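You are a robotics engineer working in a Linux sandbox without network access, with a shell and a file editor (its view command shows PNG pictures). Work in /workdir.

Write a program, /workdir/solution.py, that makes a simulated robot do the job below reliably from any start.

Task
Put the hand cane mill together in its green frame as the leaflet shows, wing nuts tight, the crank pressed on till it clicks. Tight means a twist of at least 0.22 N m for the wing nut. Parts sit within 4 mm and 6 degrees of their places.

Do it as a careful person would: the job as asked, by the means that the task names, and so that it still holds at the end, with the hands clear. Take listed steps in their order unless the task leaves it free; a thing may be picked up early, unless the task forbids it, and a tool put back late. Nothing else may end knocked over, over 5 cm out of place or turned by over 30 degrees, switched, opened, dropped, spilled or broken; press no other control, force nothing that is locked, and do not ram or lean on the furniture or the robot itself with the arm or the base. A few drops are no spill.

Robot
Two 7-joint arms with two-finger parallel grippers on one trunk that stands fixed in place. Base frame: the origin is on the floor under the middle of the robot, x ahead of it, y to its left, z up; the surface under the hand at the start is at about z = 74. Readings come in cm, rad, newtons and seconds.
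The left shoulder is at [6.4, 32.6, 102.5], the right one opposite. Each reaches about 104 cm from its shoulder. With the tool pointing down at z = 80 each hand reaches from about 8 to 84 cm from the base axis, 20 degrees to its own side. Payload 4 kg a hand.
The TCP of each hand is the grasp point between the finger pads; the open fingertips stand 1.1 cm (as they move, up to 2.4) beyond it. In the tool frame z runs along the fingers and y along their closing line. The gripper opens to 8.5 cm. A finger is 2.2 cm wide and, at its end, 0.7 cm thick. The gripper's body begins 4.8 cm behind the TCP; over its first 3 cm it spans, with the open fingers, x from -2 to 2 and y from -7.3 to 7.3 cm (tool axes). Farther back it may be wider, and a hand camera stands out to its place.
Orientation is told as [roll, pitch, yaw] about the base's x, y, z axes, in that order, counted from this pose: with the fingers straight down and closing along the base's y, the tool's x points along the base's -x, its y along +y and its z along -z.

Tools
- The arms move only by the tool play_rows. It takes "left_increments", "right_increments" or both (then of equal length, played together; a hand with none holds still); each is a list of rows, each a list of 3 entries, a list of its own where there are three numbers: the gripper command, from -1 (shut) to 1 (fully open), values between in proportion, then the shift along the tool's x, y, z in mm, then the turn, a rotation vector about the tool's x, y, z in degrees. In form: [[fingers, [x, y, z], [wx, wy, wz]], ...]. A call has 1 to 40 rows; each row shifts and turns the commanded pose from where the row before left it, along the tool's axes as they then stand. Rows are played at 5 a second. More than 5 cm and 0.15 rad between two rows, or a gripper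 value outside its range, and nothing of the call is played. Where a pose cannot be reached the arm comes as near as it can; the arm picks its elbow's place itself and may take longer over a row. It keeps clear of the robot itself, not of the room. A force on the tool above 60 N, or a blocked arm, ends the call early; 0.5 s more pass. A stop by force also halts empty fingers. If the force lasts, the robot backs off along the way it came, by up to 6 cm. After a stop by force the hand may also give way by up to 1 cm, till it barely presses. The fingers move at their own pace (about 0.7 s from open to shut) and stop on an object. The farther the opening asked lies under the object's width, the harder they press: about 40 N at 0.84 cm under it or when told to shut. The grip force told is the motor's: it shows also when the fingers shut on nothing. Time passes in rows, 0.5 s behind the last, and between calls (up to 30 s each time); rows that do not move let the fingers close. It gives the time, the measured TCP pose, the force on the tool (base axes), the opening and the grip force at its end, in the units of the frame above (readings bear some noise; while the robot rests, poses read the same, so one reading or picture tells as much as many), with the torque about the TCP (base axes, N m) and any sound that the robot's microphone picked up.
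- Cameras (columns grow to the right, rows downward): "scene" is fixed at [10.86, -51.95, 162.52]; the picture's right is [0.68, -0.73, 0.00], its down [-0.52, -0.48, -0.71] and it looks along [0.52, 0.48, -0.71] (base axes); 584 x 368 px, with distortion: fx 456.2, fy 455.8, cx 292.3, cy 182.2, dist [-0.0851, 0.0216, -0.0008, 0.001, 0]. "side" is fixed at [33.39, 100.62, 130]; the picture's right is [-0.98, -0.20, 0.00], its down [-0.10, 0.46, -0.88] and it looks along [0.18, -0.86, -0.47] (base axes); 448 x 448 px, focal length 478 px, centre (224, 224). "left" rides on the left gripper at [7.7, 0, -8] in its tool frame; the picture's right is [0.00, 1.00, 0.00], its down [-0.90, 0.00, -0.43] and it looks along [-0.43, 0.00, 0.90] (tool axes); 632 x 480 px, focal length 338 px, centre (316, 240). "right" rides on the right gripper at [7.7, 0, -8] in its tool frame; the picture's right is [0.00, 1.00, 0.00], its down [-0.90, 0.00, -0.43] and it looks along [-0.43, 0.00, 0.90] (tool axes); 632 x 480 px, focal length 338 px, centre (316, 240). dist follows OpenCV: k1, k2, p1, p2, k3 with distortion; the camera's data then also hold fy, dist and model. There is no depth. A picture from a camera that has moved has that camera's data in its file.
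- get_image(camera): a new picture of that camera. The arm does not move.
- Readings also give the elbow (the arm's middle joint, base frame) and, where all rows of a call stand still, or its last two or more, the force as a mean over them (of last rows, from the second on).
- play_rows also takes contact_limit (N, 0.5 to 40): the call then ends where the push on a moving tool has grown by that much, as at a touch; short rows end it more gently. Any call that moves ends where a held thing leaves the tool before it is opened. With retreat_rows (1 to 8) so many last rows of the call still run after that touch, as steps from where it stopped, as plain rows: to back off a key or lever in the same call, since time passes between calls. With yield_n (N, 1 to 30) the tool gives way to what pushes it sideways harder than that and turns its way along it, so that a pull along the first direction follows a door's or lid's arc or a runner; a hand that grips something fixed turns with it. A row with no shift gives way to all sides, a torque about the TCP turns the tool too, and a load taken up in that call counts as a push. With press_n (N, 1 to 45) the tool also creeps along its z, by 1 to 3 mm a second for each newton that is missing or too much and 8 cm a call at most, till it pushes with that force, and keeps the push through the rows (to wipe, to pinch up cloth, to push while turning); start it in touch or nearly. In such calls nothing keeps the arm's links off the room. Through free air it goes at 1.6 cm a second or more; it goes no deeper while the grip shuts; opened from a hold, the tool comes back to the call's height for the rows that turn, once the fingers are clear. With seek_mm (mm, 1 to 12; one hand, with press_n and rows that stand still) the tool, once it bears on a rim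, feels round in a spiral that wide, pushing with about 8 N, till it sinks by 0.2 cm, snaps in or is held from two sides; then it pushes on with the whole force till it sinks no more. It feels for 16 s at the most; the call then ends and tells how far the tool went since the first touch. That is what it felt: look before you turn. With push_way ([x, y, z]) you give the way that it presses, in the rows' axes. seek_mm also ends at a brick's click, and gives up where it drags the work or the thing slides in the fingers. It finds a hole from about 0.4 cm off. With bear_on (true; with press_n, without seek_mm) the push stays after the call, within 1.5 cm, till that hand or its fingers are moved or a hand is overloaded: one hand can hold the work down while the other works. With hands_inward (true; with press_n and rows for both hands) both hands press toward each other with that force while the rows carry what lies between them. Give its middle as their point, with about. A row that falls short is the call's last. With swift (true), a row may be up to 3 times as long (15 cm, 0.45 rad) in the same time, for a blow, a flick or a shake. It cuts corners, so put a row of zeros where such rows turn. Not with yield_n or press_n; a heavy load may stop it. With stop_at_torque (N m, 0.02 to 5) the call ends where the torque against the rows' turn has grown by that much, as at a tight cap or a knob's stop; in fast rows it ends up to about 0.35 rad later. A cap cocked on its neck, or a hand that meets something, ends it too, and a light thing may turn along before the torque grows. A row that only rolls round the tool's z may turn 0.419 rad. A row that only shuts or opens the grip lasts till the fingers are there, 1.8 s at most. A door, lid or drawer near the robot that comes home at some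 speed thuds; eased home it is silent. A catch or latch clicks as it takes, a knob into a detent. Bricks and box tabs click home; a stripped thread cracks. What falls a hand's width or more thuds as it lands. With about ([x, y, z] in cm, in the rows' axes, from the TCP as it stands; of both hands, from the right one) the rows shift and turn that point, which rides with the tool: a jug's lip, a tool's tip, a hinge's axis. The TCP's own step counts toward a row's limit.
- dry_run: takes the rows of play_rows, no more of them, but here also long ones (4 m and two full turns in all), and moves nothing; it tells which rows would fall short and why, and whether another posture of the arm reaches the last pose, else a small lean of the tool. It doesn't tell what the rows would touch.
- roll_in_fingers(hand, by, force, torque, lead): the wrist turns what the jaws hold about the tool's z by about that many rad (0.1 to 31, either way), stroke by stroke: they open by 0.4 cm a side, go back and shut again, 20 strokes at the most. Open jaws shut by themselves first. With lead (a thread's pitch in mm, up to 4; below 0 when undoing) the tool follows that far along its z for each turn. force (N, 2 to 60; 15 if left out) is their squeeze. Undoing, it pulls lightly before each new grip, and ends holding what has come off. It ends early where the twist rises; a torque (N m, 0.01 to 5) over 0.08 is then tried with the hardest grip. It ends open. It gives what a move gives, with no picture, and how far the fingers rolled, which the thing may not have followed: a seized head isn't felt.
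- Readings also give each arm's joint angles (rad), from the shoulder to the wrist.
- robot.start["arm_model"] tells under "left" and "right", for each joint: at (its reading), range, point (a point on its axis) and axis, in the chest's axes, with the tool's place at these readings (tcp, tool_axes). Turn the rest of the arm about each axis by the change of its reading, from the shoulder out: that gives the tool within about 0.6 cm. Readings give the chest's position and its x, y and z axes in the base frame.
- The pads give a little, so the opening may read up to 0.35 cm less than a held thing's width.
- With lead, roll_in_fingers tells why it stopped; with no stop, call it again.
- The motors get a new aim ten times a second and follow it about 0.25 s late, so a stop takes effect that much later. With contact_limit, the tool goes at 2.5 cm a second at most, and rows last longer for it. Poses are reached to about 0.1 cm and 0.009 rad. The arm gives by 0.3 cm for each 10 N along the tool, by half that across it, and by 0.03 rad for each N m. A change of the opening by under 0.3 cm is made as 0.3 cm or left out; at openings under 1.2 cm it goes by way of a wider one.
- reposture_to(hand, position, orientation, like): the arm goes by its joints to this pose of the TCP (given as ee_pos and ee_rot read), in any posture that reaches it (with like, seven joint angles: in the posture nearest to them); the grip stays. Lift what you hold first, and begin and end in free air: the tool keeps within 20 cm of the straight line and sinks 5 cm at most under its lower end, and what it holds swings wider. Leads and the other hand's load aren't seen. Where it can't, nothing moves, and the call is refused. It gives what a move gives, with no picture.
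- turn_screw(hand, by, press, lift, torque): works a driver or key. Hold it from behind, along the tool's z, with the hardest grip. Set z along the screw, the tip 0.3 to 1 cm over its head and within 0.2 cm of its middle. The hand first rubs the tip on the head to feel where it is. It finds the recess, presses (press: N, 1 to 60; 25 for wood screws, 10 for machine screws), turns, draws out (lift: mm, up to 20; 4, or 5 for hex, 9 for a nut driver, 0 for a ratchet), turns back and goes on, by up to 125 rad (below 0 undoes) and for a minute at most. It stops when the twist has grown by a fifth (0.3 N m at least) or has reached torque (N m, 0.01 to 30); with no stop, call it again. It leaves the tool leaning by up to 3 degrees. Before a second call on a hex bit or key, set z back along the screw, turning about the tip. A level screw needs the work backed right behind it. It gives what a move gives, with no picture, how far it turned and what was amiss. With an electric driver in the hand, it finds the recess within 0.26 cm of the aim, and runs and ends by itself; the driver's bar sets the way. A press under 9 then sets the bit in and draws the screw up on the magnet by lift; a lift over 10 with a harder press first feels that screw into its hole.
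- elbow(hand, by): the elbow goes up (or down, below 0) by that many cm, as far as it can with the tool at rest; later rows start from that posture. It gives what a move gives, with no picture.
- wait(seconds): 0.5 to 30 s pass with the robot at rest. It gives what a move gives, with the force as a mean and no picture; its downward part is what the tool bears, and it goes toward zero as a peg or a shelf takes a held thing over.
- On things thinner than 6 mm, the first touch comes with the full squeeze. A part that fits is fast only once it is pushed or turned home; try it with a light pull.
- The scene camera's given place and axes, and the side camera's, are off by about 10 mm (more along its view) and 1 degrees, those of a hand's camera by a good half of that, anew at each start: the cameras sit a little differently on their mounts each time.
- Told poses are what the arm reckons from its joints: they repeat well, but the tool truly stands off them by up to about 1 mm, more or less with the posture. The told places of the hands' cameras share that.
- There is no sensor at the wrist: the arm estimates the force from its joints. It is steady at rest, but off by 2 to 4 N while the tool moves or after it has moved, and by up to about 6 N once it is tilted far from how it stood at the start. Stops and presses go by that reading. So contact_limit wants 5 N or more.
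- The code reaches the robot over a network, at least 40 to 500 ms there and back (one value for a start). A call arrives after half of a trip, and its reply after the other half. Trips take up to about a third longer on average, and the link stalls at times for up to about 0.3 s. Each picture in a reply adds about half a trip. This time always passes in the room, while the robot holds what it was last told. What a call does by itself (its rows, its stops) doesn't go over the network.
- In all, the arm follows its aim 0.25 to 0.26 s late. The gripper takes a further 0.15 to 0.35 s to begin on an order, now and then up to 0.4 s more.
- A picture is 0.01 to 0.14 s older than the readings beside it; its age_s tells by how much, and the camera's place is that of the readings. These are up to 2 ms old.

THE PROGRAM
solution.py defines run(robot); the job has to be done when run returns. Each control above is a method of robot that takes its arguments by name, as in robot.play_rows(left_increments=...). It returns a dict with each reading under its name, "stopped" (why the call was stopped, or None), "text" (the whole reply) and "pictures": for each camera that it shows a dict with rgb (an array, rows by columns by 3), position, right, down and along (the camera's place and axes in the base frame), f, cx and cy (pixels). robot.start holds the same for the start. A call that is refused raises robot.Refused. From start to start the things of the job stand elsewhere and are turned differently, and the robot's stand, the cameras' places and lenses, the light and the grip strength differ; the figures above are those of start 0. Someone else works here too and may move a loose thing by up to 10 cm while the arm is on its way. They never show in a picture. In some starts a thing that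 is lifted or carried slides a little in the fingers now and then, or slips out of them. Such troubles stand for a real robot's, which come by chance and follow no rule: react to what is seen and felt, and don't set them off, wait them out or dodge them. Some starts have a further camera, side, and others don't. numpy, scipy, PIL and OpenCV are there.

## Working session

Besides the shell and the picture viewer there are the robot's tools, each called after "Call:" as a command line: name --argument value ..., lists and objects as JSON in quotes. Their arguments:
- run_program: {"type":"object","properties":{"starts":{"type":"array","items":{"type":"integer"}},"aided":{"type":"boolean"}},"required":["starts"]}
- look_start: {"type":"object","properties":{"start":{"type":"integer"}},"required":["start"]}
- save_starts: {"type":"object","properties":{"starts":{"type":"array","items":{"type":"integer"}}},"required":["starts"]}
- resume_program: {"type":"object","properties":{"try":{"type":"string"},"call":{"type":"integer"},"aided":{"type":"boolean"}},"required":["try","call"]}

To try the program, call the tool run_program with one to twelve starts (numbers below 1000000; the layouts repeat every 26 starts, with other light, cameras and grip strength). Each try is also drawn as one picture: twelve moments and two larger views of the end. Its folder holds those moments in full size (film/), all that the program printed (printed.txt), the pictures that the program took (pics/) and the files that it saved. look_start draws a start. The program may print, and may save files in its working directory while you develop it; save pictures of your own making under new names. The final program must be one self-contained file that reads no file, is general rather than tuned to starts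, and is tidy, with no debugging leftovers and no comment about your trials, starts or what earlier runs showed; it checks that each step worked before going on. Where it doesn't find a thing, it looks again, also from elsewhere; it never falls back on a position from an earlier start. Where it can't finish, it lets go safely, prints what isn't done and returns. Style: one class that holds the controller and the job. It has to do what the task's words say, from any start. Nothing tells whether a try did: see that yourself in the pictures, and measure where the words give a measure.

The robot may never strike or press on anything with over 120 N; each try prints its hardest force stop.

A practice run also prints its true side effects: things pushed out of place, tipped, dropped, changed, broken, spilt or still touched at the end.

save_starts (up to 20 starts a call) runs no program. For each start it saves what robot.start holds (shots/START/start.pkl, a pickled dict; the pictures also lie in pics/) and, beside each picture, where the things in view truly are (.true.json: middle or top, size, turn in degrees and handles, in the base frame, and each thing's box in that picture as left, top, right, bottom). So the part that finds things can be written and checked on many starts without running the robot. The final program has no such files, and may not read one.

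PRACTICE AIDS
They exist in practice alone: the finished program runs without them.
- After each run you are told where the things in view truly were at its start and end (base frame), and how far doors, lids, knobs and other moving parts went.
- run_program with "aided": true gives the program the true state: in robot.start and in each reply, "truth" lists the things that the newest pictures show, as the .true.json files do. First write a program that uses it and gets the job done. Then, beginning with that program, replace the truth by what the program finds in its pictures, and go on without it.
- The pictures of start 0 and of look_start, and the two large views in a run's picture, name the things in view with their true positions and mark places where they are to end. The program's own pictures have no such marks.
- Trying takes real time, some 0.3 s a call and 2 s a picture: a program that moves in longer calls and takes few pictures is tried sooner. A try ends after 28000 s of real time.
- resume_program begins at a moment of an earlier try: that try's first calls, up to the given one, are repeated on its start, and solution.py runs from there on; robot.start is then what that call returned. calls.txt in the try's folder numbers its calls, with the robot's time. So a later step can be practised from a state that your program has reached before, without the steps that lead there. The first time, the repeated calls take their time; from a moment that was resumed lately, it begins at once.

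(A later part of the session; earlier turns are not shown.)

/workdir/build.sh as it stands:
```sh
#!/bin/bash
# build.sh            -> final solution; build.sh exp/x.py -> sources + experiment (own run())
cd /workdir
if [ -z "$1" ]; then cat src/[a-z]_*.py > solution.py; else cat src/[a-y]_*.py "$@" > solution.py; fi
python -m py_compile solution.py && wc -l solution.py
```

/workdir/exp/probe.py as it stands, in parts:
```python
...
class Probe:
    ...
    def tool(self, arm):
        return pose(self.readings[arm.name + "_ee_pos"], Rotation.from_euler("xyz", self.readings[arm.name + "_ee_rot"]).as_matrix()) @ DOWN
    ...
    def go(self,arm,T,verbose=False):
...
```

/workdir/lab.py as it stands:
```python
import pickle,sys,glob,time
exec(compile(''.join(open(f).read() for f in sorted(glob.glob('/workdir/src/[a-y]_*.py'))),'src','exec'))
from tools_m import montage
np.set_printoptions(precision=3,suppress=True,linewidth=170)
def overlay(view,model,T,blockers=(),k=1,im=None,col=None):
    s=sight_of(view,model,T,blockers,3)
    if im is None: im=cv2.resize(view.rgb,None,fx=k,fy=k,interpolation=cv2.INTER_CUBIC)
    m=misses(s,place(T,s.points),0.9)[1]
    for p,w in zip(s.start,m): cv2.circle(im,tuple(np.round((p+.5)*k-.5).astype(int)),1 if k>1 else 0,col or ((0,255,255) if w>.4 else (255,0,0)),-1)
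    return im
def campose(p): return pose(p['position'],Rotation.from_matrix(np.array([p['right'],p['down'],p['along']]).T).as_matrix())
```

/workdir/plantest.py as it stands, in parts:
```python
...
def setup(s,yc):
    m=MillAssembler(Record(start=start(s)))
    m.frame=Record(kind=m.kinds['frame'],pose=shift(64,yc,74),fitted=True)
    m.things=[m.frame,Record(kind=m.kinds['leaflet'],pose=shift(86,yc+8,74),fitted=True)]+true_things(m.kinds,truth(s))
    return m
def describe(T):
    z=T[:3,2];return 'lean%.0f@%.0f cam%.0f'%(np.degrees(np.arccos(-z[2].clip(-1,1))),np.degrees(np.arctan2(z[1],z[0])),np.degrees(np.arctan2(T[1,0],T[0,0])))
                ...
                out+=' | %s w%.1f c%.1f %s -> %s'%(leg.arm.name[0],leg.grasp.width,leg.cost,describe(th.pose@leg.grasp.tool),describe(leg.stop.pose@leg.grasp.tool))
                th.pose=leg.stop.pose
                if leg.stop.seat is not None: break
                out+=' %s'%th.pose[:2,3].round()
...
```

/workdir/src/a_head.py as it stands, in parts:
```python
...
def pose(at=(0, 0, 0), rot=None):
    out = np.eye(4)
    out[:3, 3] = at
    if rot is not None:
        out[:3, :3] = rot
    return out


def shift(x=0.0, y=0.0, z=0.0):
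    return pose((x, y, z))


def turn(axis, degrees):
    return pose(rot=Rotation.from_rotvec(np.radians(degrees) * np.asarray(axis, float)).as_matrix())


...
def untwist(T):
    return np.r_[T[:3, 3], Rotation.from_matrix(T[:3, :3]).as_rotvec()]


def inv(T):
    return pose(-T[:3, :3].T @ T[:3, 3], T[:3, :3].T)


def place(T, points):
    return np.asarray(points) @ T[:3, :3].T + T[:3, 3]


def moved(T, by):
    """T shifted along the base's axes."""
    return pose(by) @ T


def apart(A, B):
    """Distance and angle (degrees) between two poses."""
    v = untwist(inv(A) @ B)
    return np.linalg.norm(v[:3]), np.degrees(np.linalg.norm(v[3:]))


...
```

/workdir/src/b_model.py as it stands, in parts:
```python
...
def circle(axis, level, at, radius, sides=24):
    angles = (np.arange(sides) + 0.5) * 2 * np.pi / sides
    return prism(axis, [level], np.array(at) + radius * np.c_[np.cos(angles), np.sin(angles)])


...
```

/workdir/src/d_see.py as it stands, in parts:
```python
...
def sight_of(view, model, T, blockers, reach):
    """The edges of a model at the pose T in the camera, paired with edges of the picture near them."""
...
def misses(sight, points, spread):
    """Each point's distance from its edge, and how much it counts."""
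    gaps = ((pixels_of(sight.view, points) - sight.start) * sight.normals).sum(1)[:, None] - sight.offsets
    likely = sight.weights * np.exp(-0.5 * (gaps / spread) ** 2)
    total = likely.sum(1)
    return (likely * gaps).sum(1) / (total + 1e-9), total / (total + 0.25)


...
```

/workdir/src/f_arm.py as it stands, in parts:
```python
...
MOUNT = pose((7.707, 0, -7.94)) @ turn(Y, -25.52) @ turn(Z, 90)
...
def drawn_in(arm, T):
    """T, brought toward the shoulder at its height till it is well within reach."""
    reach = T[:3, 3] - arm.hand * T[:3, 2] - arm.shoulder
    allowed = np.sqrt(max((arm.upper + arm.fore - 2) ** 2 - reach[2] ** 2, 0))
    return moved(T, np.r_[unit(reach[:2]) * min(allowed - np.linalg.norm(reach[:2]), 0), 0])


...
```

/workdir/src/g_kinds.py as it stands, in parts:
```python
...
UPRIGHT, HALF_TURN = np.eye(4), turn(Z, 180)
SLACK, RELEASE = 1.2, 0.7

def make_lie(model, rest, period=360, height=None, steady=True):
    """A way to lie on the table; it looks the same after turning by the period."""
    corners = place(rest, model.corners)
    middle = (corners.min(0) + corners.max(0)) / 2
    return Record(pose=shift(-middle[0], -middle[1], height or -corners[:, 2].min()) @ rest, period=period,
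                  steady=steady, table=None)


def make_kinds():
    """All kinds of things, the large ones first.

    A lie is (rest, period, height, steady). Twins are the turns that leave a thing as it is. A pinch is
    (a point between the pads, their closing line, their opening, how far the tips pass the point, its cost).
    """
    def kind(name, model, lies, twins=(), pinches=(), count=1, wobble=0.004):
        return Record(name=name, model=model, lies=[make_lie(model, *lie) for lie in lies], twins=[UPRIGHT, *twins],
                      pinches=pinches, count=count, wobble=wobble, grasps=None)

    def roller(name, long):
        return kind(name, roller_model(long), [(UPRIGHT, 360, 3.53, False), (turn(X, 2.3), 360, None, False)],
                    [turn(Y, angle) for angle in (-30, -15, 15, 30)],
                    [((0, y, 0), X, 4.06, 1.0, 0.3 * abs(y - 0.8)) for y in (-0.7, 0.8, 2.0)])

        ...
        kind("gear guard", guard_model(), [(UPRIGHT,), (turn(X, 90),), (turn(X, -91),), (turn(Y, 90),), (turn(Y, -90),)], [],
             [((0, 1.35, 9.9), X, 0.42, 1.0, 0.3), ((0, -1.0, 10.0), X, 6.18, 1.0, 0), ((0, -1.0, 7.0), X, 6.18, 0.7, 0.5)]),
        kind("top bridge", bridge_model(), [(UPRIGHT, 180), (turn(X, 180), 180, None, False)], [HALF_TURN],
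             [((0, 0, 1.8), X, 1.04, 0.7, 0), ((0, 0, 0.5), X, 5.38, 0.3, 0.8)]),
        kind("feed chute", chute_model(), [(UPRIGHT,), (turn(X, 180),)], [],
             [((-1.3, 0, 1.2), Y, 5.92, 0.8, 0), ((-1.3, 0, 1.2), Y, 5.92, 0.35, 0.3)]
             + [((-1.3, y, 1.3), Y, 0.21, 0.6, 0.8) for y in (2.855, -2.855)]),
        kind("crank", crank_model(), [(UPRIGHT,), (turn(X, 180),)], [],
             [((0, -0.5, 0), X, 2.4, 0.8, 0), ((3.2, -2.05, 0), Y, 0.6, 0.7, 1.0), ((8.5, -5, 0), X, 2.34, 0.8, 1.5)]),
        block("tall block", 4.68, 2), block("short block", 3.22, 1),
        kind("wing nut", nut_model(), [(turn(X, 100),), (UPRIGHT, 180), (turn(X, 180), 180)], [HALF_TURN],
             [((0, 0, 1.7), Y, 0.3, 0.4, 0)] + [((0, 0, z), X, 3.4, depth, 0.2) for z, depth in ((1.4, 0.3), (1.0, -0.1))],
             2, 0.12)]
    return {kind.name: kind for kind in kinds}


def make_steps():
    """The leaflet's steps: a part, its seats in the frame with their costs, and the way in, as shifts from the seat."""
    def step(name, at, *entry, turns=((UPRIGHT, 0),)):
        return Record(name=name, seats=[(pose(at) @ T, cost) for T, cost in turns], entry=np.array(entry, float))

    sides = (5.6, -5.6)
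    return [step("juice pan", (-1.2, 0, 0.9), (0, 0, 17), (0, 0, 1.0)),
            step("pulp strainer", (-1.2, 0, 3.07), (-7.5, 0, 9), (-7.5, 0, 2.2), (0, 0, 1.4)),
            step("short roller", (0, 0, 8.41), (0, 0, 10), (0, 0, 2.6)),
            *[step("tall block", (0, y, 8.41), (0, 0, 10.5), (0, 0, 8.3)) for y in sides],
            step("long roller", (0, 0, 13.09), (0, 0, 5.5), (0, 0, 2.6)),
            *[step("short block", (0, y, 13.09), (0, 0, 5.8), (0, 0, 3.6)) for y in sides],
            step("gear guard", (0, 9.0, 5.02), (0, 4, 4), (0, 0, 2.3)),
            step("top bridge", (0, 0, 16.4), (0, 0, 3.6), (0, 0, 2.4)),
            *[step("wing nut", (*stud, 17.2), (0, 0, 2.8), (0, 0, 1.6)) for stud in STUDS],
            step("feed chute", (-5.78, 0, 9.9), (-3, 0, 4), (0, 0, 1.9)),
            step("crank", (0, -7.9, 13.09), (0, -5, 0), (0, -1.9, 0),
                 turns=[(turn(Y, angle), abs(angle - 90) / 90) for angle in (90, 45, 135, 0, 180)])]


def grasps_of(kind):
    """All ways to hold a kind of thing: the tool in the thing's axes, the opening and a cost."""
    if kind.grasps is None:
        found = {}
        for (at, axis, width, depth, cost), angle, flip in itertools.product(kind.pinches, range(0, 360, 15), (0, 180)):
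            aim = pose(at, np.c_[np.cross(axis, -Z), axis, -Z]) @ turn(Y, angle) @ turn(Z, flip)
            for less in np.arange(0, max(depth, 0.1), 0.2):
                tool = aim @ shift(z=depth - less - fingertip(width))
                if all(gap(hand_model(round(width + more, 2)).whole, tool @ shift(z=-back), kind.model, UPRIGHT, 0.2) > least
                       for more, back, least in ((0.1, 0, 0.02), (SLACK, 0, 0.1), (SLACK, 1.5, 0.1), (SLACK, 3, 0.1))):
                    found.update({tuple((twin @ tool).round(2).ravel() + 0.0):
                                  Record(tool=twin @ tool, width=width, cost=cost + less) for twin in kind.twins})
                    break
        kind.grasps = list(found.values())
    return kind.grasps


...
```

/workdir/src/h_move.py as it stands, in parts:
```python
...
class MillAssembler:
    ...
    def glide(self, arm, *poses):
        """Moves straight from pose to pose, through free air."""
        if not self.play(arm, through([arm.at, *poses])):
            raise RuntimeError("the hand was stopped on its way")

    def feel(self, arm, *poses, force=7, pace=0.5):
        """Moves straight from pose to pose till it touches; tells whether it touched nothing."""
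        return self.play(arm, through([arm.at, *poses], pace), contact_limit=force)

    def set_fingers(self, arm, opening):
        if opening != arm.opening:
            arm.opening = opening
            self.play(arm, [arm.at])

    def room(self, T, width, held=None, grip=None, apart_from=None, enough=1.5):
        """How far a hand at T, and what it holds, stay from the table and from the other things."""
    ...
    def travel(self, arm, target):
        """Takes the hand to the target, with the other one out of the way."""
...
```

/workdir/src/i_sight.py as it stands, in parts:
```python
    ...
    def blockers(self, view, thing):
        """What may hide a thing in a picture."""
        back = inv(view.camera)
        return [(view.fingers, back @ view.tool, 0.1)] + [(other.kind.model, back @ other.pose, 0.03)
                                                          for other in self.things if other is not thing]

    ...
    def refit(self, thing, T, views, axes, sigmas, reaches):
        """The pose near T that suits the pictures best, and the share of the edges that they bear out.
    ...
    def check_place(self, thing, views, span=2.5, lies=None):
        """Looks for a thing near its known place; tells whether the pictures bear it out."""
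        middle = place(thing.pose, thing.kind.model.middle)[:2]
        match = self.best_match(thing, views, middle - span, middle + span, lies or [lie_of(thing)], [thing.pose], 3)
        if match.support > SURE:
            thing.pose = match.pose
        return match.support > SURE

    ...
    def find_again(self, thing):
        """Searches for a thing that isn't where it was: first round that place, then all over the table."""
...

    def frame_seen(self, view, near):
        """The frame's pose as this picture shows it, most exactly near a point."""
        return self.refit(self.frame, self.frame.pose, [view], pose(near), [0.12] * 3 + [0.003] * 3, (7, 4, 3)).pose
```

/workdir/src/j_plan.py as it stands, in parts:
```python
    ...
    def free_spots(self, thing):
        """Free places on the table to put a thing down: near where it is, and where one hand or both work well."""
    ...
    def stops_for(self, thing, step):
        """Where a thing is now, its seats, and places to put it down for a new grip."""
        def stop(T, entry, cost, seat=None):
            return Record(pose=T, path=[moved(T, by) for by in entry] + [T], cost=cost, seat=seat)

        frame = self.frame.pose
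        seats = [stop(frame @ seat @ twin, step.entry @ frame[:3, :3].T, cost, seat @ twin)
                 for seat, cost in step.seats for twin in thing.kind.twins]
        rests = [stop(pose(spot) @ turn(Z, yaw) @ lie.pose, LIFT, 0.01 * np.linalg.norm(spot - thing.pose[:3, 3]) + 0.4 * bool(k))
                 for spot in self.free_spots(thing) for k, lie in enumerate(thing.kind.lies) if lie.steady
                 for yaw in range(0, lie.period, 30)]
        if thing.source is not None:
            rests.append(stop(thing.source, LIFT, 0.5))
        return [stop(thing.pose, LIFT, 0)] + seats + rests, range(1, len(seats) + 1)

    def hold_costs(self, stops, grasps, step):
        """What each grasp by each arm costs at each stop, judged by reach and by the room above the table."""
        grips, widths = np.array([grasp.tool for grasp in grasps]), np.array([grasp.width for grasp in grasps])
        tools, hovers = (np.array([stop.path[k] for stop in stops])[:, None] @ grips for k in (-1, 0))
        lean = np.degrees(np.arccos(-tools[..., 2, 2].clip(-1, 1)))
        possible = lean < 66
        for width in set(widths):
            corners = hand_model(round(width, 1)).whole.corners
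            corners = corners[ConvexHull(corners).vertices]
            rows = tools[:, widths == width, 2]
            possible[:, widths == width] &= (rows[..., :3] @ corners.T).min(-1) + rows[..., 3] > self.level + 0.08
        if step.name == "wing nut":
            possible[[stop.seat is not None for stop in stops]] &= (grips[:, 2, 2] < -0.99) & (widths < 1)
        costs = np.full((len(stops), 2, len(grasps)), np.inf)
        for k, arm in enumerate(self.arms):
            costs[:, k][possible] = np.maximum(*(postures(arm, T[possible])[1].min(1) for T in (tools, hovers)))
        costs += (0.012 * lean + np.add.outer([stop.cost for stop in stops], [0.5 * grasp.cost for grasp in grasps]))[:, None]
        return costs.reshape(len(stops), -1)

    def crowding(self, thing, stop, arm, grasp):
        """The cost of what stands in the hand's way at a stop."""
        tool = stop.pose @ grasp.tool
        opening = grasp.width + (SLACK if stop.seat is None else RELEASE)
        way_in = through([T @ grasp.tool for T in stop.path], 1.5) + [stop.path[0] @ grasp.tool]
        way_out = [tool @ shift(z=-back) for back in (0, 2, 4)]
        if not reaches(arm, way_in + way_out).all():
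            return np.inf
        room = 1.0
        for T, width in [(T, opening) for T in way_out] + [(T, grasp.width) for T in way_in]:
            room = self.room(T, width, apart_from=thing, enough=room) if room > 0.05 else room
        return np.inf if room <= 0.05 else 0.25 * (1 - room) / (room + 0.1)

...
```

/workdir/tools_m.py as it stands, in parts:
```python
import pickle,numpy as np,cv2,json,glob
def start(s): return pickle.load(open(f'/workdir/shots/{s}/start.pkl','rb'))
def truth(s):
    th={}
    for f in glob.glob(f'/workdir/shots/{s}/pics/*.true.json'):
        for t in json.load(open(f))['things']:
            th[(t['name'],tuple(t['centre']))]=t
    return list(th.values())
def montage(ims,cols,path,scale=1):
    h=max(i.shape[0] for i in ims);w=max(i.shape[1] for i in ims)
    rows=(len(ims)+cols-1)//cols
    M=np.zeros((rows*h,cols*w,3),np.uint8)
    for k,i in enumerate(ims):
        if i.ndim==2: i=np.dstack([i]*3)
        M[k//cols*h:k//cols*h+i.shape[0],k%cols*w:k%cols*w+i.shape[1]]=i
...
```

```bash
cd /workdir && python - <<'E'
s=open('src/g_kinds.py').read()
s=s.replace('''(a point between the pads, their closing line, their opening, how far the tips pass the point, its cost).''','''(a point between the pads, their closing line, their opening, how far the tips pass the point, its cost);
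    a further entry shifts the pads sideways from the point.''')
s=s.replace('''[((0, -0.5, 0), X, 2.4, 0.8, 0), ((3.2''','''[((0, -0.5, 0), X, 2.4, 0.8, 0), ((0, -0.25, 0), X, 2.4, 0.6, 0.2), ((3.2''')
s=s.replace('''[((0, 0, 1.7), Y, 0.3, 0.4, 0)] + [((0, 0, z), X, 3.4, depth, 0.2) for z, depth in ((1.4, 0.3), (1.0, -0.1))],''','''[((0, 0, 1.7), Y, 0.3, 0.4, 0)] + [((0, 0, 1.5), X, 3.4, 0.28, 0.2, aside) for aside in (0, 0.78, -0.78)],''')
s=s.replace('''        for (at, axis, width, depth, cost), angle, flip in itertools.product(kind.pinches, range(0, 360, 15), (0, 180)):
            aim = pose(at, np.c_[np.cross(axis, -Z), axis, -Z]) @ turn(Y, angle) @ turn(Z, flip)''','''        for (at, axis, width, depth, cost, *aside), angle, flip in itertools.product(kind.pinches, range(0, 360, 15), (0, 180)):
            aim = pose(at, np.c_[np.cross(axis, -Z), axis, -Z]) @ turn(Y, angle) @ turn(Z, flip) @ shift(*aside)''')
s=s.replace('''    def step(name, at, *entry, turns=((UPRIGHT, 0),)):
        return Record(name=name, seats=[(pose(at) @ T, cost) for T, cost in turns], entry=np.array(entry, float))
''','''    def step(name, at, *entry, turns=((UPRIGHT, 0),), drops=(0,)):
        return Record(name=name, seats=[(pose(at) @ T, cost) for T, cost in turns], entry=np.array(entry, float), drops=drops)
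''')
s=s.replace("(0, 0, 5.8), (0, 0, 3.6)) for","(0, 0, 5.8), (0, 0, 3.6), drops=(0, 1.0)) for")
s=s.replace('''and the way in, as shifts from the seat."""''','''and the way in, as shifts from the seat.

    Drops are heights above the seat from which the part may be left to slide home.
    """''')
open('src/g_kinds.py','w').write(s)
s=open('src/j_plan.py').read()
s=s.replace('''        def stop(T, entry, cost, seat=None):
            return Record(pose=T, path=[moved(T, by) for by in entry] + [T], cost=cost, seat=seat)
''','''        def stop(T, entry, cost, seat=None, drop=0):
            path = [moved(T, by) for by in (*entry, drop * Z)]
            return Record(pose=path[-1], path=path, cost=cost + drop, seat=seat)
''').replace('''cost, seat @ twin)
                 for seat, cost in step.seats for twin in thing.kind.twins]''','''cost, frame @ seat @ twin, drop)
                 for seat, cost in step.seats for twin in thing.kind.twins for drop in step.drops]''')
open('src/j_plan.py','w').write(s)
s=open('src/i_sight.py').read()
s=s.replace('''        if match.support > SURE:
            thing.pose = match.pose
        return''','''        if match.support > SURE:
            thing.pose = min((match.pose @ twin for twin in thing.kind.twins), key=lambda T: apart(T, thing.pose)[1])
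        return''')
a=s.index("    def frame_seen")
s=s[:a]+'''    def drift(self, view, near):
        """How far the frame stands off its known pose in this picture, most exactly near a point."""
        match = self.refit(self.frame, self.frame.pose, [view], pose(near), [0.12] * 3 + [0.003] * 3, (7, 4, 3))
        return match.pose @ inv(self.frame.pose)
'''
open('src/i_sight.py','w').write(s)
E
cat > src/k_skills.py <<'E'

    # ------------------------------------------------------------ handling

    def pick(self, arm, thing, grasp):
        """Lifts a thing, looking at it on the way; gives up where it isn't as planned."""
        planned = thing.pose
        for back in (9, 4):
            T = thing.pose @ grasp.tool @ shift(z=-back)
            if back == 9:
                self.travel(arm, drawn_in(arm, T))
            elif not self.feel(arm, T):
                raise RuntimeError(f"something is in the way to the {thing.kind.name}")
            arm.opening = grasp.width + SLACK
            if not self.check_place(thing, [self.look(arm)]):
                return self.find_again(thing)
            if np.dot(apart(planned, thing.pose), (1, 0.05)) > 1.2:
                return
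        T = thing.pose @ grasp.tool
        if not self.feel(arm, T @ shift(z=-3.5), T @ shift(z=-0.6)) or (
                not self.feel(arm, T, pace=0.2) and apart(arm.at, T)[0] > 0.3):
            self.glide(arm, T @ shift(z=-4))
            raise RuntimeError(f"the fingers struck the {thing.kind.name}")
        self.set_fingers(arm, 0)
        if not -0.5 < arm.width - grasp.width < 0.3:
            self.let_go(arm, grasp.width + SLACK)
            raise RuntimeError(f"the fingers missed the {thing.kind.name}")
        thing.source, arm.held, arm.grip = thing.pose, thing, Record(**vars(grasp))
        self.glide(arm, moved(arm.at, LIFT[0]))
        self.check_grip(arm, self.look(arm))

    def let_go(self, arm, opening):
        arm.held = None
        self.set_fingers(arm, opening)
        self.glide(arm, arm.at @ shift(z=-4))

    def put_down(self, arm, stop):
        self.travel(arm, stop.path[0] @ arm.grip.tool)
        self.check_grip(arm, self.look(arm))
        T = stop.pose @ arm.grip.tool
        if not self.feel(arm, moved(T, 0.5 * Z)):
            self.glide(arm, moved(T, LIFT[0]))
            raise RuntimeError(f"something lies under the {arm.held.kind.name}")
        self.feel(arm, moved(T, -0.05 * Z), force=5, pace=0.15)
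        arm.held.pose = stop.pose
        self.let_go(arm, arm.grip.width + SLACK)

    def sight(self, arm, stop):
        """Measures the held part and the frame in one picture; returns the stop's path as it is seen from here."""
        view = self.look(arm)
        self.check_grip(arm, view)
        drift = self.drift(view, stop.path[-2][:3, 3])
        return [drift @ T for T in stop.path]

    def line_up(self, arm, stop):
        """Brings the held part exactly before its seat; returns the rest of its way, for the tool."""
        for tries in range(3):
            path = self.sight(arm, stop)
            if np.dot(apart(arm.held.pose, path[-2]), (1, 0.05)) < 0.07 or tries == 2:
                return [T @ arm.grip.tool for T in path[-2:]]
            self.glide(arm, path[-2] @ arm.grip.tool)

    def approach(self, arm, stop):
        """Brings the held part along its way in, up to where the fit gets close."""
        self.travel(arm, stop.path[0] @ arm.grip.tool)
        path = self.sight(arm, stop)
        if self.crowding(arm.held, stop, arm, arm.grip) == np.inf:
            raise RuntimeError(f"the {arm.held.kind.name} has slid in the fingers")
        if not self.feel(arm, *(T @ arm.grip.tool for T in path[:-1]), force=8):
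            self.glide(arm, path[0] @ arm.grip.tool)
            raise RuntimeError(f"the {arm.held.kind.name} touched something on its way in")

    def insert(self, arm, stop):
        """Lowers the held part onto its seat and lets go."""
        self.approach(arm, stop)
        for _ in range(4):
            before, home = self.line_up(arm, stop)
            if self.feel(arm, before, moved(home, 0.3 * Z), force=12, pace=0.35):
                self.feel(arm, moved(home, -0.1 * Z), force=6, pace=0.15)
            seat = self.sight(arm, stop)[-1]
            if np.dot(apart(arm.held.pose, seat), (1, 0.05)) < 0.35:
                return self.let_go(arm, max(arm.grip.width + RELEASE, 1.3))
            self.glide(arm, moved(arm.at, (before - arm.at)[2, 3] * Z))
        self.glide(arm, *(T @ arm.grip.tool for T in stop.path[-2::-1]))
        raise RuntimeError(f"the {arm.held.kind.name} doesn't go in")

    def sits(self, arm, thing, seat):
        """Looks whether a part that was let go lies in its seat."""
        view = self.look(arm)
        middle = place(seat, thing.kind.model.middle)
        drift = self.drift(view, middle)
        match = max((self.refit(thing, T, [view], pose(middle), [0.2] * 3 + [0.03] * 3, (10, 5, 3))
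                     for T in (drift @ seat, thing.pose)), key=lambda match: match.support)
        thing.pose = inv(drift) @ match.pose
        return match.support > 0.35 and np.dot(apart(thing.pose, seat), (1, 0.05)) < 0.4
E
cat > src/l_job.py <<'E'

    # ------------------------------------------------------------ the job

    def advance(self, thing, step):
        """Takes a part one leg further; tells whether it is in its place now."""
        leg = self.plan(thing, step)
        if leg.arm.held is not thing:
            self.pick(leg.arm, thing, leg.grasp)
        elif leg.stop.seat is None:
            self.put_down(leg.arm, leg.stop)
        else:
            self.insert(leg.arm, leg.stop)
            if not self.sits(leg.arm, thing, leg.stop.seat):
                raise RuntimeError(f"the {thing.kind.name} doesn't sit right")
            return True
        return False

    def fit(self, step):
        loose = [thing for thing in self.things if thing.kind.name == step.name and not thing.fitted]
        thing = min(loose, key=lambda thing: np.linalg.norm((thing.pose - self.frame.pose @ step.seats[0][0])[:3, 3]))
        for _ in range(14):
            if self.advance(thing, step):
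                thing.fitted = True
                return
        raise LookupError(f"the {step.name} isn't in its place")
E
cat > exp/dev.py <<'E'


import pickle,time,base64,zlib,traceback
np.set_printoptions(precision=2,suppress=True,linewidth=190)
class Dev(MillAssembler):
    n=0;clock=0;tag='';pic=0
    def log(self,*a):
        open('log.txt','a').write('%d t%.0f '%(self.n,self.clock)+' '.join(str(x) for x in a)+'\n')
    def call(self,name,**k):
        r=super().call(name,**k);self.n+=1;self.clock=r.get('clock',self.clock);self.last=r
        if name=='get_image': self.pic=self.n
        elif name=='play_rows':
            h='left' if 'left_increments' in k else 'right'
            if r['stopped'] or len(k)>1: self.log('  rows',len(k[h+'_increments']),{a:b for a,b in k.items() if 'incr' not in a},r[h+'_ee_pos'],'F',r[h+'_wrist_force'],'w',r[h+'_gripper_width'],(r['stopped'] or '')[:110])
            extra=[x for x in r if not x.startswith(('left_','right_','chest','clock','text','stopped','pictures','truth')) and 'joints allow' not in x]
            if extra: self.log('  extra',{x:r[x] for x in extra})
        else: self.log(' ',name,r['stopped'])
        return r
    def follow_route(self,arm,target):
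        t=time.process_time();c=self.clock;ok=super().follow_route(arm,target)
        self.log(' route',arm.name,ok,target[:3,3],'err',np.round(apart(arm.at,target),2),'cpu%.1f %.0fs'%(time.process_time()-t,self.clock-c),np.array(self.last.get(arm.name+'_joint angles',0)));return ok
    def look(self,arm):
        v=super().look(arm);v.n=self.n;v.im=None;return v
    def draw(self,v,thing,T):
        if v.im is None: v.im=cv2.resize(v.rgb,None,fx=1.5,fy=1.5,interpolation=cv2.INTER_CUBIC)
        C=inv(v.camera)@T;s=sight_of(v,thing.kind.model,C,self.blockers(v,thing),3);m=misses(s,place(C,s.points),0.9)[1]
        for p,w in zip(s.start,m): cv2.circle(v.im,tuple(np.round((p+.5)*1.5-.5).astype(int)),1,(0,255,255) if w>.4 else (255,0,0),-1)
        cv2.imwrite('o%04d.jpg'%v.n,v.im[...,::-1])
        return (s.length@np.minimum(1.3*m,1))/(s.length.sum()+60),s.length.sum()
    def dump(self,v,what,thing,T):
        pickle.dump(dict(what=what,rgb=v.rgb,f=v.focal,c=v.centre+.5,tool=v.tool,camera=v.camera,widths=[a.width for a in self.arms],thing=self.things.index(thing),before=T,after=thing.pose,things=[(t.kind.name,t.pose) for t in self.things]),open('v%04d_%s.pkl'%(v.n,what),'wb'))
    def check_place(self,thing,views,*a,**k):
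        T=thing.pose;ok=super().check_place(thing,views,*a,**k);d=untwist(inv(T)@thing.pose);self.dump(views[-1],'place',thing,T)
        self.log(' place',thing.kind.name,ok,'q%.2f L%.0f'%self.draw(views[-1],thing,thing.pose),place(thing.pose,thing.kind.model.middle),'d',d[:3],np.degrees(d[3:]));return ok
    def check_grip(self,arm,v):
        G=arm.grip.tool;th=arm.held;T=th.pose
        try: super().check_grip(arm,v)
        finally:
            d=untwist(shift(z=-1.5)@inv(arm.grip.tool)@G@shift(z=1.5));self.dump(v,'grip',th,T)
            self.log(' grip',th.kind.name,'q%.2f L%.0f'%self.draw(v,th,th.pose),'d',d[:3],np.degrees(d[3:]),'w',arm.width)
    def drift(self,v,near):
        D=super().drift(v,near);self.log(' drift q%.2f L%.0f'%self.draw(v,self.frame,D@self.frame.pose),place(D,near)-near,np.degrees(untwist(D)[3:]));return D
    def sight(self,arm,stop):
        p=super().sight(arm,stop);d=arm.held.pose@inv(p[-1])
        self.log(' off seat',arm.held.pose[:3,3]-p[-1][:3,3],np.degrees(untwist(d)[3:]));return p
    def sits(self,arm,thing,seat):
        ok=super().sits(arm,thing,seat);self.log('SITS',thing.kind.name,ok,thing.pose[:3,3]-seat[:3,3],np.degrees(untwist(thing.pose@inv(seat))[3:]));return ok
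    def plan(self,thing,step):
        t=time.process_time();leg=super().plan(thing,step)
        def de(T):
            z=T[:3,2];return 'lean%.0f@%.0f cam%.0f'%(np.degrees(np.arccos(-z[2].clip(-1,1))),np.degrees(np.arctan2(z[1],z[0])),np.degrees(np.arctan2(T[1,0],T[0,0])))
        self.log('PLAN',thing.kind.name,leg.arm.name,'held' if leg.arm.held else '','w%.1f cost%.1f legs%d'%(leg.grasp.width,leg.cost,leg.legs),de(thing.pose@leg.grasp.tool),'->',de(leg.stop.pose@leg.grasp.tool),leg.stop.pose[:3,3],'cpu%.1f'%(time.process_time()-t));return leg
    def calibrate(self,arm,views):
        super().calibrate(arm,views);x=untwist(inv(MOUNT)@arm.mount);self.log('CAL',arm.name,x[:3],np.degrees(x[3:]),self.frame.pose[:3,3],np.degrees(untwist(self.frame.pose)[5]).round(2))
    def survey(self):
        super().survey()
        self.log('SURVEY',[(t.kind.name,place(t.pose,t.kind.model.middle)[:2].round(1).tolist()) for t in self.things])
    def advance(self,thing,step):
        self.save();return super().advance(thing,step)
    def save(self):
        st=dict(k=self.k,level=self.level,clock=self.clock,n=self.n,things=[dict(vars(t),kind=t.kind.name) for t in self.things],arms=[dict(vars(a),held=[t is a.held for t in self.things].index(True) if a.held else None) for a in self.arms])
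        pickle.dump(st,open('s%04d.pkl'%self.n,'wb'));self.log('STATE step',self.k)
    def load(self,st):
        self.kinds=make_kinds();self.level=st['level'];self.k=st['k'];self.n=st['n'];self.clock=st['clock']
        self.things=[Record(**dict(t,kind=self.kinds[t['kind']])) for t in st['things']];self.frame=self.things[0]
        self.arms=[Record(**dict(a,held=None if a['held'] is None else self.things[a['held']])) for a in st['arms']]
class Counting:
    def __init__(s,robot): s.r=robot;s.start=robot.start;s.Refused=robot.Refused
    def __getattr__(s,n): return getattr(s.r,n)
    def dry_run(s,**k):
        r=s.r.dry_run(**k);s.m.n+=1
        if 'short' in r['text']: s.m.log('  dry',r['text'][:200])
        return r
def start_dev(robot):
    c=Counting(robot)
    if STATE: m=Dev.__new__(Dev);m.robot=c;m.load(pickle.loads(zlib.decompress(base64.b64decode(STATE))));m.last={}
    else: m=Dev(c);m.k=0;m.last={}
    c.m=m
    return m
E
cat > exp/main.py <<'E'
def run(robot):
    m=start_dev(robot)
    try:
        if not STATE: m.survey()
        for k,step in list(enumerate(make_steps()))[m.k:STOP]:
            m.k=k;m.fit(step)
        m.k=STOP;m.save()
    except Exception:
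        m.log(traceback.format_exc());print(traceback.format_exc()[-500:])
    print('k',m.k,'n',m.n)
E
cat > dev.sh <<'E'
#!/bin/bash
# dev.sh STOP [state.pkl] [main file]
cd /workdir
python - "$@" <<'P'
import sys,zlib,base64
st=repr(base64.b64encode(zlib.compress(open(sys.argv[2],'rb').read())).decode()) if len(sys.argv)>2 and sys.argv[2]!='-' else 'None'
open('tmp/state.py','w').write('STOP=%s\nSTATE=%s\n'%(sys.argv[1],st))
P
./build.sh exp/dev.py tmp/state.py ${3:-exp/main.py}
E
chmod +x dev.sh; python plantest.py 2:-5 16:-10 11:5 | grep -E "nut|crank|short block|start"; ./dev.sh 5
```

```text
start 2 16
short block   [ 42. -45.] | r w2.1 c4.8 lean15@-140 cam40 -> lean15@-0 cam180 1.0s
short block   [ 46. -11.] | r w2.1 c3.5 lean0@0 cam137 -> lean0@0 cam0 0.6s
wing nut      [54. -9.] FAIL no grip takes the wing nut to its place 0.4s
wing nut      [ 58. -29.] FAIL no grip takes the wing nut to its place 0.1s
crank         [ 64. -35.] | r w2.4 c5.2 lean15@92 cam92 -> lean15@90 cam90 0.9s
start 16 16
short block   [ 73. -22.] | r w2.1 c4.3 lean0@0 cam71 -> lean0@0 cam-0 1.1s
short block   [ 42. -25.] | r w2.1 c3.5 lean0@0 cam83 -> lean0@0 cam0 0.8s
wing nut      [ 53. -22.] FAIL no grip takes the wing nut to its place 0.3s
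wing nut      [ 61. -26.] FAIL no grip takes the wing nut to its place 0.1s
crank         [ 56. -48.] | r w2.4 c5.2 lean15@87 cam87 -> lean15@90 cam90 0.6s
start 11 17
short block   [ 47. -35.] | r w2.1 c5.2 lean15@-139 cam41 -> lean15@-0 cam180 1.1s
short block   [ 49. -25.] | r w2.1 c4.1 lean15@66 cam66 -> lean15@0 cam0 1.0s
wing nut      [50.  2.] FAIL no grip takes the wing nut to its place 0.4s
wing nut      [ 57. -46.] FAIL no grip takes the wing nut to its place 0.3s
crank         [ 66. -22.] | r w2.4 c5.1 lean15@84 cam84 -> lean15@90 cam90 0.4s
1301 solution.py
```

```bash
cd /workdir && python - <<'E'
s=open('src/g_kinds.py').read()
s=s.replace("[((0, 0, 1.7), Y, 0.3, 0.4, 0)] + [","[((0, 0, 1.5), X, 3.4, 0.9, 0)] + [")
open('src/g_kinds.py','w').write(s)
s=open('src/j_plan.py').read()
s=s.replace("(grips[:, 2, 2] < -0.99) & (widths < 1)","np.abs(grips[:, :2, 2:]).max((1, 2)) < 0.01")
open('src/j_plan.py','w').write(s)
E
python plantest.py 2:-5 16:-10 11:5 4:0| grep -E "nut|start"
```

```text
start 2 16
wing nut      [54. -9.] FAIL no grip takes the wing nut to its place 0.4s
wing nut      [ 58. -29.] FAIL no grip takes the wing nut to its place 0.1s
start 16 16
wing nut      [ 53. -22.] FAIL no grip takes the wing nut to its place 0.9s
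wing nut      [ 61. -26.] FAIL no grip takes the wing nut to its place 0.4s
start 11 17
wing nut      [50.  2.] FAIL no grip takes the wing nut to its place 0.6s
wing nut      [ 57. -46.] FAIL no grip takes the wing nut to its place 0.2s
start 4 17
wing nut      [ 61. -27.] FAIL no grip takes the wing nut to its place 0.6s
wing nut      [ 66. -17.] FAIL no grip takes the wing nut to its place 0.2s
```

```bash
cd /workdir && cat > tmp/t.py <<'E'
from plantest import *
m=setup(4,0);step=make_steps()[10];th=[t for t in m.things if t.kind.name=='wing nut'][0]
stops,ends=m.stops_for(th,step);G=grasps_of(th.kind);c=m.hold_costs(stops,G,step)
print(len(stops),len(G),np.isfinite(c).sum(1)[:30],th.pose)
for k in (0,1,16):
  for h in np.flatnonzero(np.isfinite(c[k]))[-14:]:
    g=G[h%len(G)];print(k,h,describe(stops[k].pose@g.tool),g.tool[:3,3],round(c[k,h],2),m.crowding(th,stops[k],m.arms[h//len(G)],g))
E
python -c "exec(open('tmp/t.py').read())"
```

```text
123 192 [20  4  4 25 24 22 22 18 18 24 25 22 20 17 19 69 72 62 50 41 49 23 24 22 18 15 17 37 37 37] [[ -0.839   0.095   0.536  61.37 ]
 [  0.545   0.146   0.826 -27.217]
 [  0.      0.985  -0.174  74.83 ]
 [  0.      0.      0.      1.   ]]
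0 313 lean10@-123 cam-123 [0.    2.058 0.72 ] 0.7 0.563274186647117
0 315 lean5@57 cam57 [0.    2.19  1.721] 0.34 0.5083517026306016
0 317 lean5@57 cam-123 [0.    1.786 0.214] 0.49 0.9632408969250897
0 319 lean20@57 cam57 [0.    2.172 1.147] 0.46 0.6762610264082084
0 323 lean35@57 cam57 [0.    2.007 0.596] 1.04 0.8219329379828684
0 327 lean50@57 cam57 [0.    1.704 0.108] 1.55 0.8754892741981034
0 331 lean65@57 cam57 [ 0.     1.286 -0.286] 1.88 0.8032309566565113
0 351 lean40@-123 cam57 [-0.     2.172  1.853] 2.3 inf
0 355 lean25@-123 cam57 [-0.     2.19   1.279] 0.65 0.7305707654239566
0 359 lean10@-123 cam57 [-0.     2.058  0.72 ] 0.44 0.563274186647117
0 363 lean5@57 cam57 [-0.     1.786  0.214] 0.34 0.9632408969250897
0 365 lean5@57 cam-123 [0.    2.19  1.721] 0.5 0.5083517026306016
0 369 lean20@57 cam-123 [0.    2.172 1.147] 0.48 0.6762610264082084
0 373 lean35@57 cam-123 [0.    2.007 0.596] 1.04 0.8219329379828684
1 0 lean0@0 cam90 [0.    0.    2.938] 0.7 0.0
1 1 lean0@0 cam-90 [0.    0.    2.938] 0.65 0.0
1 48 lean0@0 cam90 [0.    0.    3.558] 0.87 0.0
1 49 lean0@0 cam-90 [0.    0.    3.558] 0.83 0.0
16 299 lean45@-60 cam-60 [0.    0.904 3.507] 1.69 0.389974290805523
16 303 lean60@-60 cam-60 [0.    1.392 3.204] 2.08 inf
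16 336 lean0@0 cam120 [-0.    -0.78   3.558] 0.73 0.0
16 337 lean0@0 cam-60 [-0.     0.78   3.558] 0.73 0.0
16 338 lean15@120 cam120 [-0.    -1.286  3.286] 0.85 0.07623100213942081
16 339 lean15@-60 cam-60 [-0.     1.286  3.286] 1.02 0.07623100213942081
16 340 lean15@120 cam-60 [0.    0.221 3.69 ] 0.82 0.0
16 341 lean15@-60 cam120 [ 0.    -0.221  3.69 ] 1.02 0.0
16 342 lean30@120 cam120 [-0.    -1.704  2.892] 1.04 inf
16 343 lean30@-60 cam-60 [-0.     1.704  2.892] 1.35 0.4086623038519278
16 344 lean30@120 cam-60 [-0.    -0.353  3.672] 0.96 0.5465539926192107
16 345 lean30@-60 cam120 [0.    0.353 3.672] 1.3 0.7625791339715803
16 348 lean45@120 cam-60 [-0.    -0.904  3.507] 2.23 inf
16 349 lean45@-60 cam120 [0.    0.904 3.507] 1.55 inf
```

```bash
cd /workdir && cat > tmp/t.py <<'E'
from plantest import *
m=setup(4,0);step=make_steps()[10];th=[t for t in m.things if t.kind.name=='wing nut'][0]
G=grasps_of(th.kind);m.things=[]
for g in G:
    a,b=(shift(50,0,74)@l.pose@g.tool for l in th.kind.lies[:2])
    if a[2,2]<-.4 and b[2,2]<-.4: print(describe(a),describe(b),g.tool[:3,3],[round(m.room(T,w),2) for T in(a,b) for w in (3.4,4.6)])
E
python -c "exec(open('tmp/t.py').read())"
```

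```text
lean55@90 cam-90 lean45@-90 cam-90 [0.    1.017 2.517] [np.float64(-2.08), np.float64(-2.08), np.float64(0.09), np.float64(0.19)]
lean55@90 cam90 lean45@-90 cam90 [0.    1.017 2.517] [np.float64(-0.85), np.float64(-0.76), np.float64(0.09), np.float64(0.19)]
lean40@90 cam-90 lean60@-90 cam-90 [0.    1.245 2.219] [np.float64(-0.83), np.float64(-0.71), np.float64(0.1), np.float64(0.17)]
lean40@90 cam90 lean60@-90 cam90 [0.    1.245 2.219] [np.float64(-0.83), np.float64(-0.71), np.float64(-2.28), np.float64(-2.28)]
lean55@90 cam-90 lean45@-90 cam-90 [0.    1.455 2.955] [np.float64(-1.72), np.float64(-1.72), np.float64(0.52), np.float64(0.63)]
lean55@90 cam90 lean45@-90 cam90 [0.    1.455 2.955] [np.float64(-0.49), np.float64(-0.4), np.float64(0.52), np.float64(0.63)]
lean40@90 cam-90 lean60@-90 cam-90 [0.    1.782 2.529] [np.float64(-0.35), np.float64(-0.23), np.float64(0.41), np.float64(0.48)]
lean40@90 cam90 lean60@-90 cam90 [0.    1.782 2.529] [np.float64(-0.35), np.float64(-0.23), np.float64(-1.97), np.float64(-1.97)]
lean55@90 cam-90 lean45@-90 cam-90 [0.    0.904 3.507] [np.float64(-2.36), np.float64(-2.36), np.float64(1.08), np.float64(1.18)]
lean55@90 cam90 lean45@-90 cam90 [0.    2.007 2.404] [np.float64(0.15), np.float64(0.24), np.float64(-0.03), np.float64(0.08)]
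lean40@90 cam-90 lean60@-90 cam-90 [0.    1.392 3.204] [np.float64(-0.85), np.float64(-0.74), np.float64(1.08), np.float64(1.16)]
lean40@90 cam90 lean60@-90 cam90 [0.    2.172 1.853] [np.float64(0.15), np.float64(0.27), np.float64(-2.65), np.float64(-2.65)]
lean55@90 cam-90 lean45@-90 cam-90 [-0.     2.007  2.404] [np.float64(-1.08), np.float64(-1.08), np.float64(-0.03), np.float64(0.08)]
lean55@90 cam90 lean45@-90 cam90 [0.    0.904 3.507] [np.float64(-1.13), np.float64(-1.04), np.float64(1.08), np.float64(1.18)]
lean40@90 cam-90 lean60@-90 cam-90 [-0.     2.172  1.853] [np.float64(0.15), np.float64(0.27), np.float64(-0.27), np.float64(-0.19)]
lean40@90 cam90 lean60@-90 cam90 [0.    1.392 3.204] [np.float64(-0.85), np.float64(-0.74), np.float64(-1.3), np.float64(-1.3)]
```

```bash
cd /workdir && python - <<'E'
s=open('src/g_kinds.py').read()
a=s.index("def make_lie");b=s.index("def make_kinds")
s=s[:a]+'''def make_lie(model, rest, period=360, height=None, tilts=(0,)):
    """A way to lie on the table. It looks the same after turning by the period, and may be put down at the tilts."""
    def lowered(T):
        corners = place(T, model.corners)
        middle = (corners.min(0) + corners.max(0)) / 2
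        return shift(-middle[0], -middle[1], height or -corners[:, 2].min()) @ T

    return Record(pose=lowered(rest), period=period, tilted=[lowered(turn(X, tilt) @ rest) for tilt in tilts], table=None)


'''+s[b:]
s=s.replace("None, False)","None, ())").replace("3.53, False)","3.53, ())").replace("height, steady)","height, tilts)")
s=s.replace("[(turn(X, 100),), (UPRIGHT, 180),","[(turn(X, 100),), (UPRIGHT, 180, None, (0, 20, -20)),")
open('src/g_kinds.py','w').write(s)
s=open('src/j_plan.py').read()
a=s.index("        def stop(");b=s.index("    def hold_costs")
s=s[:a]+'''        def stop(rest, entry=LIFT, cost=0, seat=False, left_at=None):
            T = rest if left_at is None else left_at
            return Record(rest=rest, pose=T, path=[moved(rest if seat else T, by) for by in entry] + [T], cost=cost, seat=seat)

        frame, kind = self.frame.pose, thing.kind
        seats = [stop(T, step.entry @ frame[:3, :3].T, cost + drop, True, moved(T, drop * Z))
                 for seat, cost in step.seats for twin in kind.twins for T in [frame @ seat @ twin] for drop in step.drops]
        rests = [stop(T @ lie.pose, cost=0.01 * apart(T, thing.pose)[0] + 0.2 * bool(k), left_at=T @ tilted)
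                 for spot in self.free_spots(thing) for k, lie in enumerate(kind.lies) for tilted in lie.tilted
                 for T in (pose(spot) @ turn(Z, yaw) for yaw in range(0, lie.period, 30))]
        if thing.source is not None:
            rests.append(stop(thing.source, cost=0.5))
        return [stop(thing.pose)] + seats + rests, range(1, len(seats) + 1)

'''+s[b:]
s=s.replace("[stop.seat is not None for stop in stops]","[stop.seat for stop in stops]").replace("(SLACK if stop.seat is None else RELEASE)","(RELEASE if stop.seat else SLACK)")
open('src/j_plan.py','w').write(s)
s=open('src/k_skills.py').read()
s=s.replace("arm.held.pose = stop.pose","arm.held.pose = stop.rest")
open('src/k_skills.py','w').write(s)
s=open('src/l_job.py').read()
s=s.replace("elif leg.stop.seat is None:","elif not leg.stop.seat:").replace("leg.stop.seat):","leg.stop.rest):")
open('src/l_job.py','w').write(s)
s=open('plantest.py').read()
s=s.replace("th.pose=leg.stop.pose","th.pose=leg.stop.rest").replace("leg.stop.seat is not None","leg.stop.seat")
open('plantest.py','w').write(s)
E
python plantest.py 2:-5 16:-10 11:5 4:0| grep -E "nut|start"; ./dev.sh 5
```

```text
start 2 16
wing nut      [54. -9.] | l w3.4 c11.2 lean55@-13 cam-13 -> lean25@60 cam-120 [44. -9.] | l w3.4 c4.6 lean0@0 cam-120 -> lean0@0 cam-90 1.3s
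wing nut      [ 58. -29.] | r w3.4 c13.3 lean5@6 cam6 -> lean5@90 cam90 [ 53. -34.] | l w3.4 c8.8 lean40@-90 cam-90 -> lean40@-90 cam90 [ 53. -33.] | r w3.4 c3.1 lean0@0 cam90 -> lean0@0 cam90 3.5s
start 16 16
wing nut      [ 53. -22.] | r w3.4 c14.5 lean5@42 cam-138 -> lean5@-90 cam90 [ 47. -26.] | r w3.4 c9.6 lean55@90 cam90 -> lean25@-90 cam90 [ 47. -27.] | r w3.4 c3.8 lean0@0 cam90 -> lean0@0 cam90 3.8s
wing nut      [ 61. -26.] | l w3.4 c9.6 lean40@0 cam0 -> lean40@-30 cam150 [ 62. -30.] | r w3.4 c3.1 lean0@0 cam-30 -> lean0@0 cam90 1.2s
start 11 17
wing nut      [50.  2.] | r w3.4 c13.4 lean5@-27 cam-27 -> lean5@60 cam60 [44.  2.] | l w3.4 c9.0 lean55@-120 cam-120 -> lean25@60 cam-120 [44.  3.] | l w3.4 c3.2 lean0@0 cam-120 -> lean0@0 cam-90 4.2s
wing nut      [ 57. -46.] | r w3.4 c9.6 lean55@-88 cam-88 -> lean25@60 cam-120 [ 56. -45.] | r w3.4 c3.3 lean0@0 cam60 -> lean0@0 cam90 0.7s
start 4 17
wing nut      [ 61. -27.] | r w3.4 c14.5 lean5@57 cam57 -> lean5@90 cam90 [ 59. -34.] | l w3.4 c10.3 lean40@-90 cam-90 -> lean40@30 cam-150 [ 44. -15.] | l w3.4 c3.6 lean0@0 cam30 -> lean0@0 cam-90 2.7s
wing nut      [ 66. -17.] | r w3.4 c9.3 lean55@19 cam19 -> lean25@60 cam-120 [ 65. -21.] | r w3.4 c3.1 lean0@0 cam60 -> lean0@0 cam90 0.7s
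1303 solution.py
```

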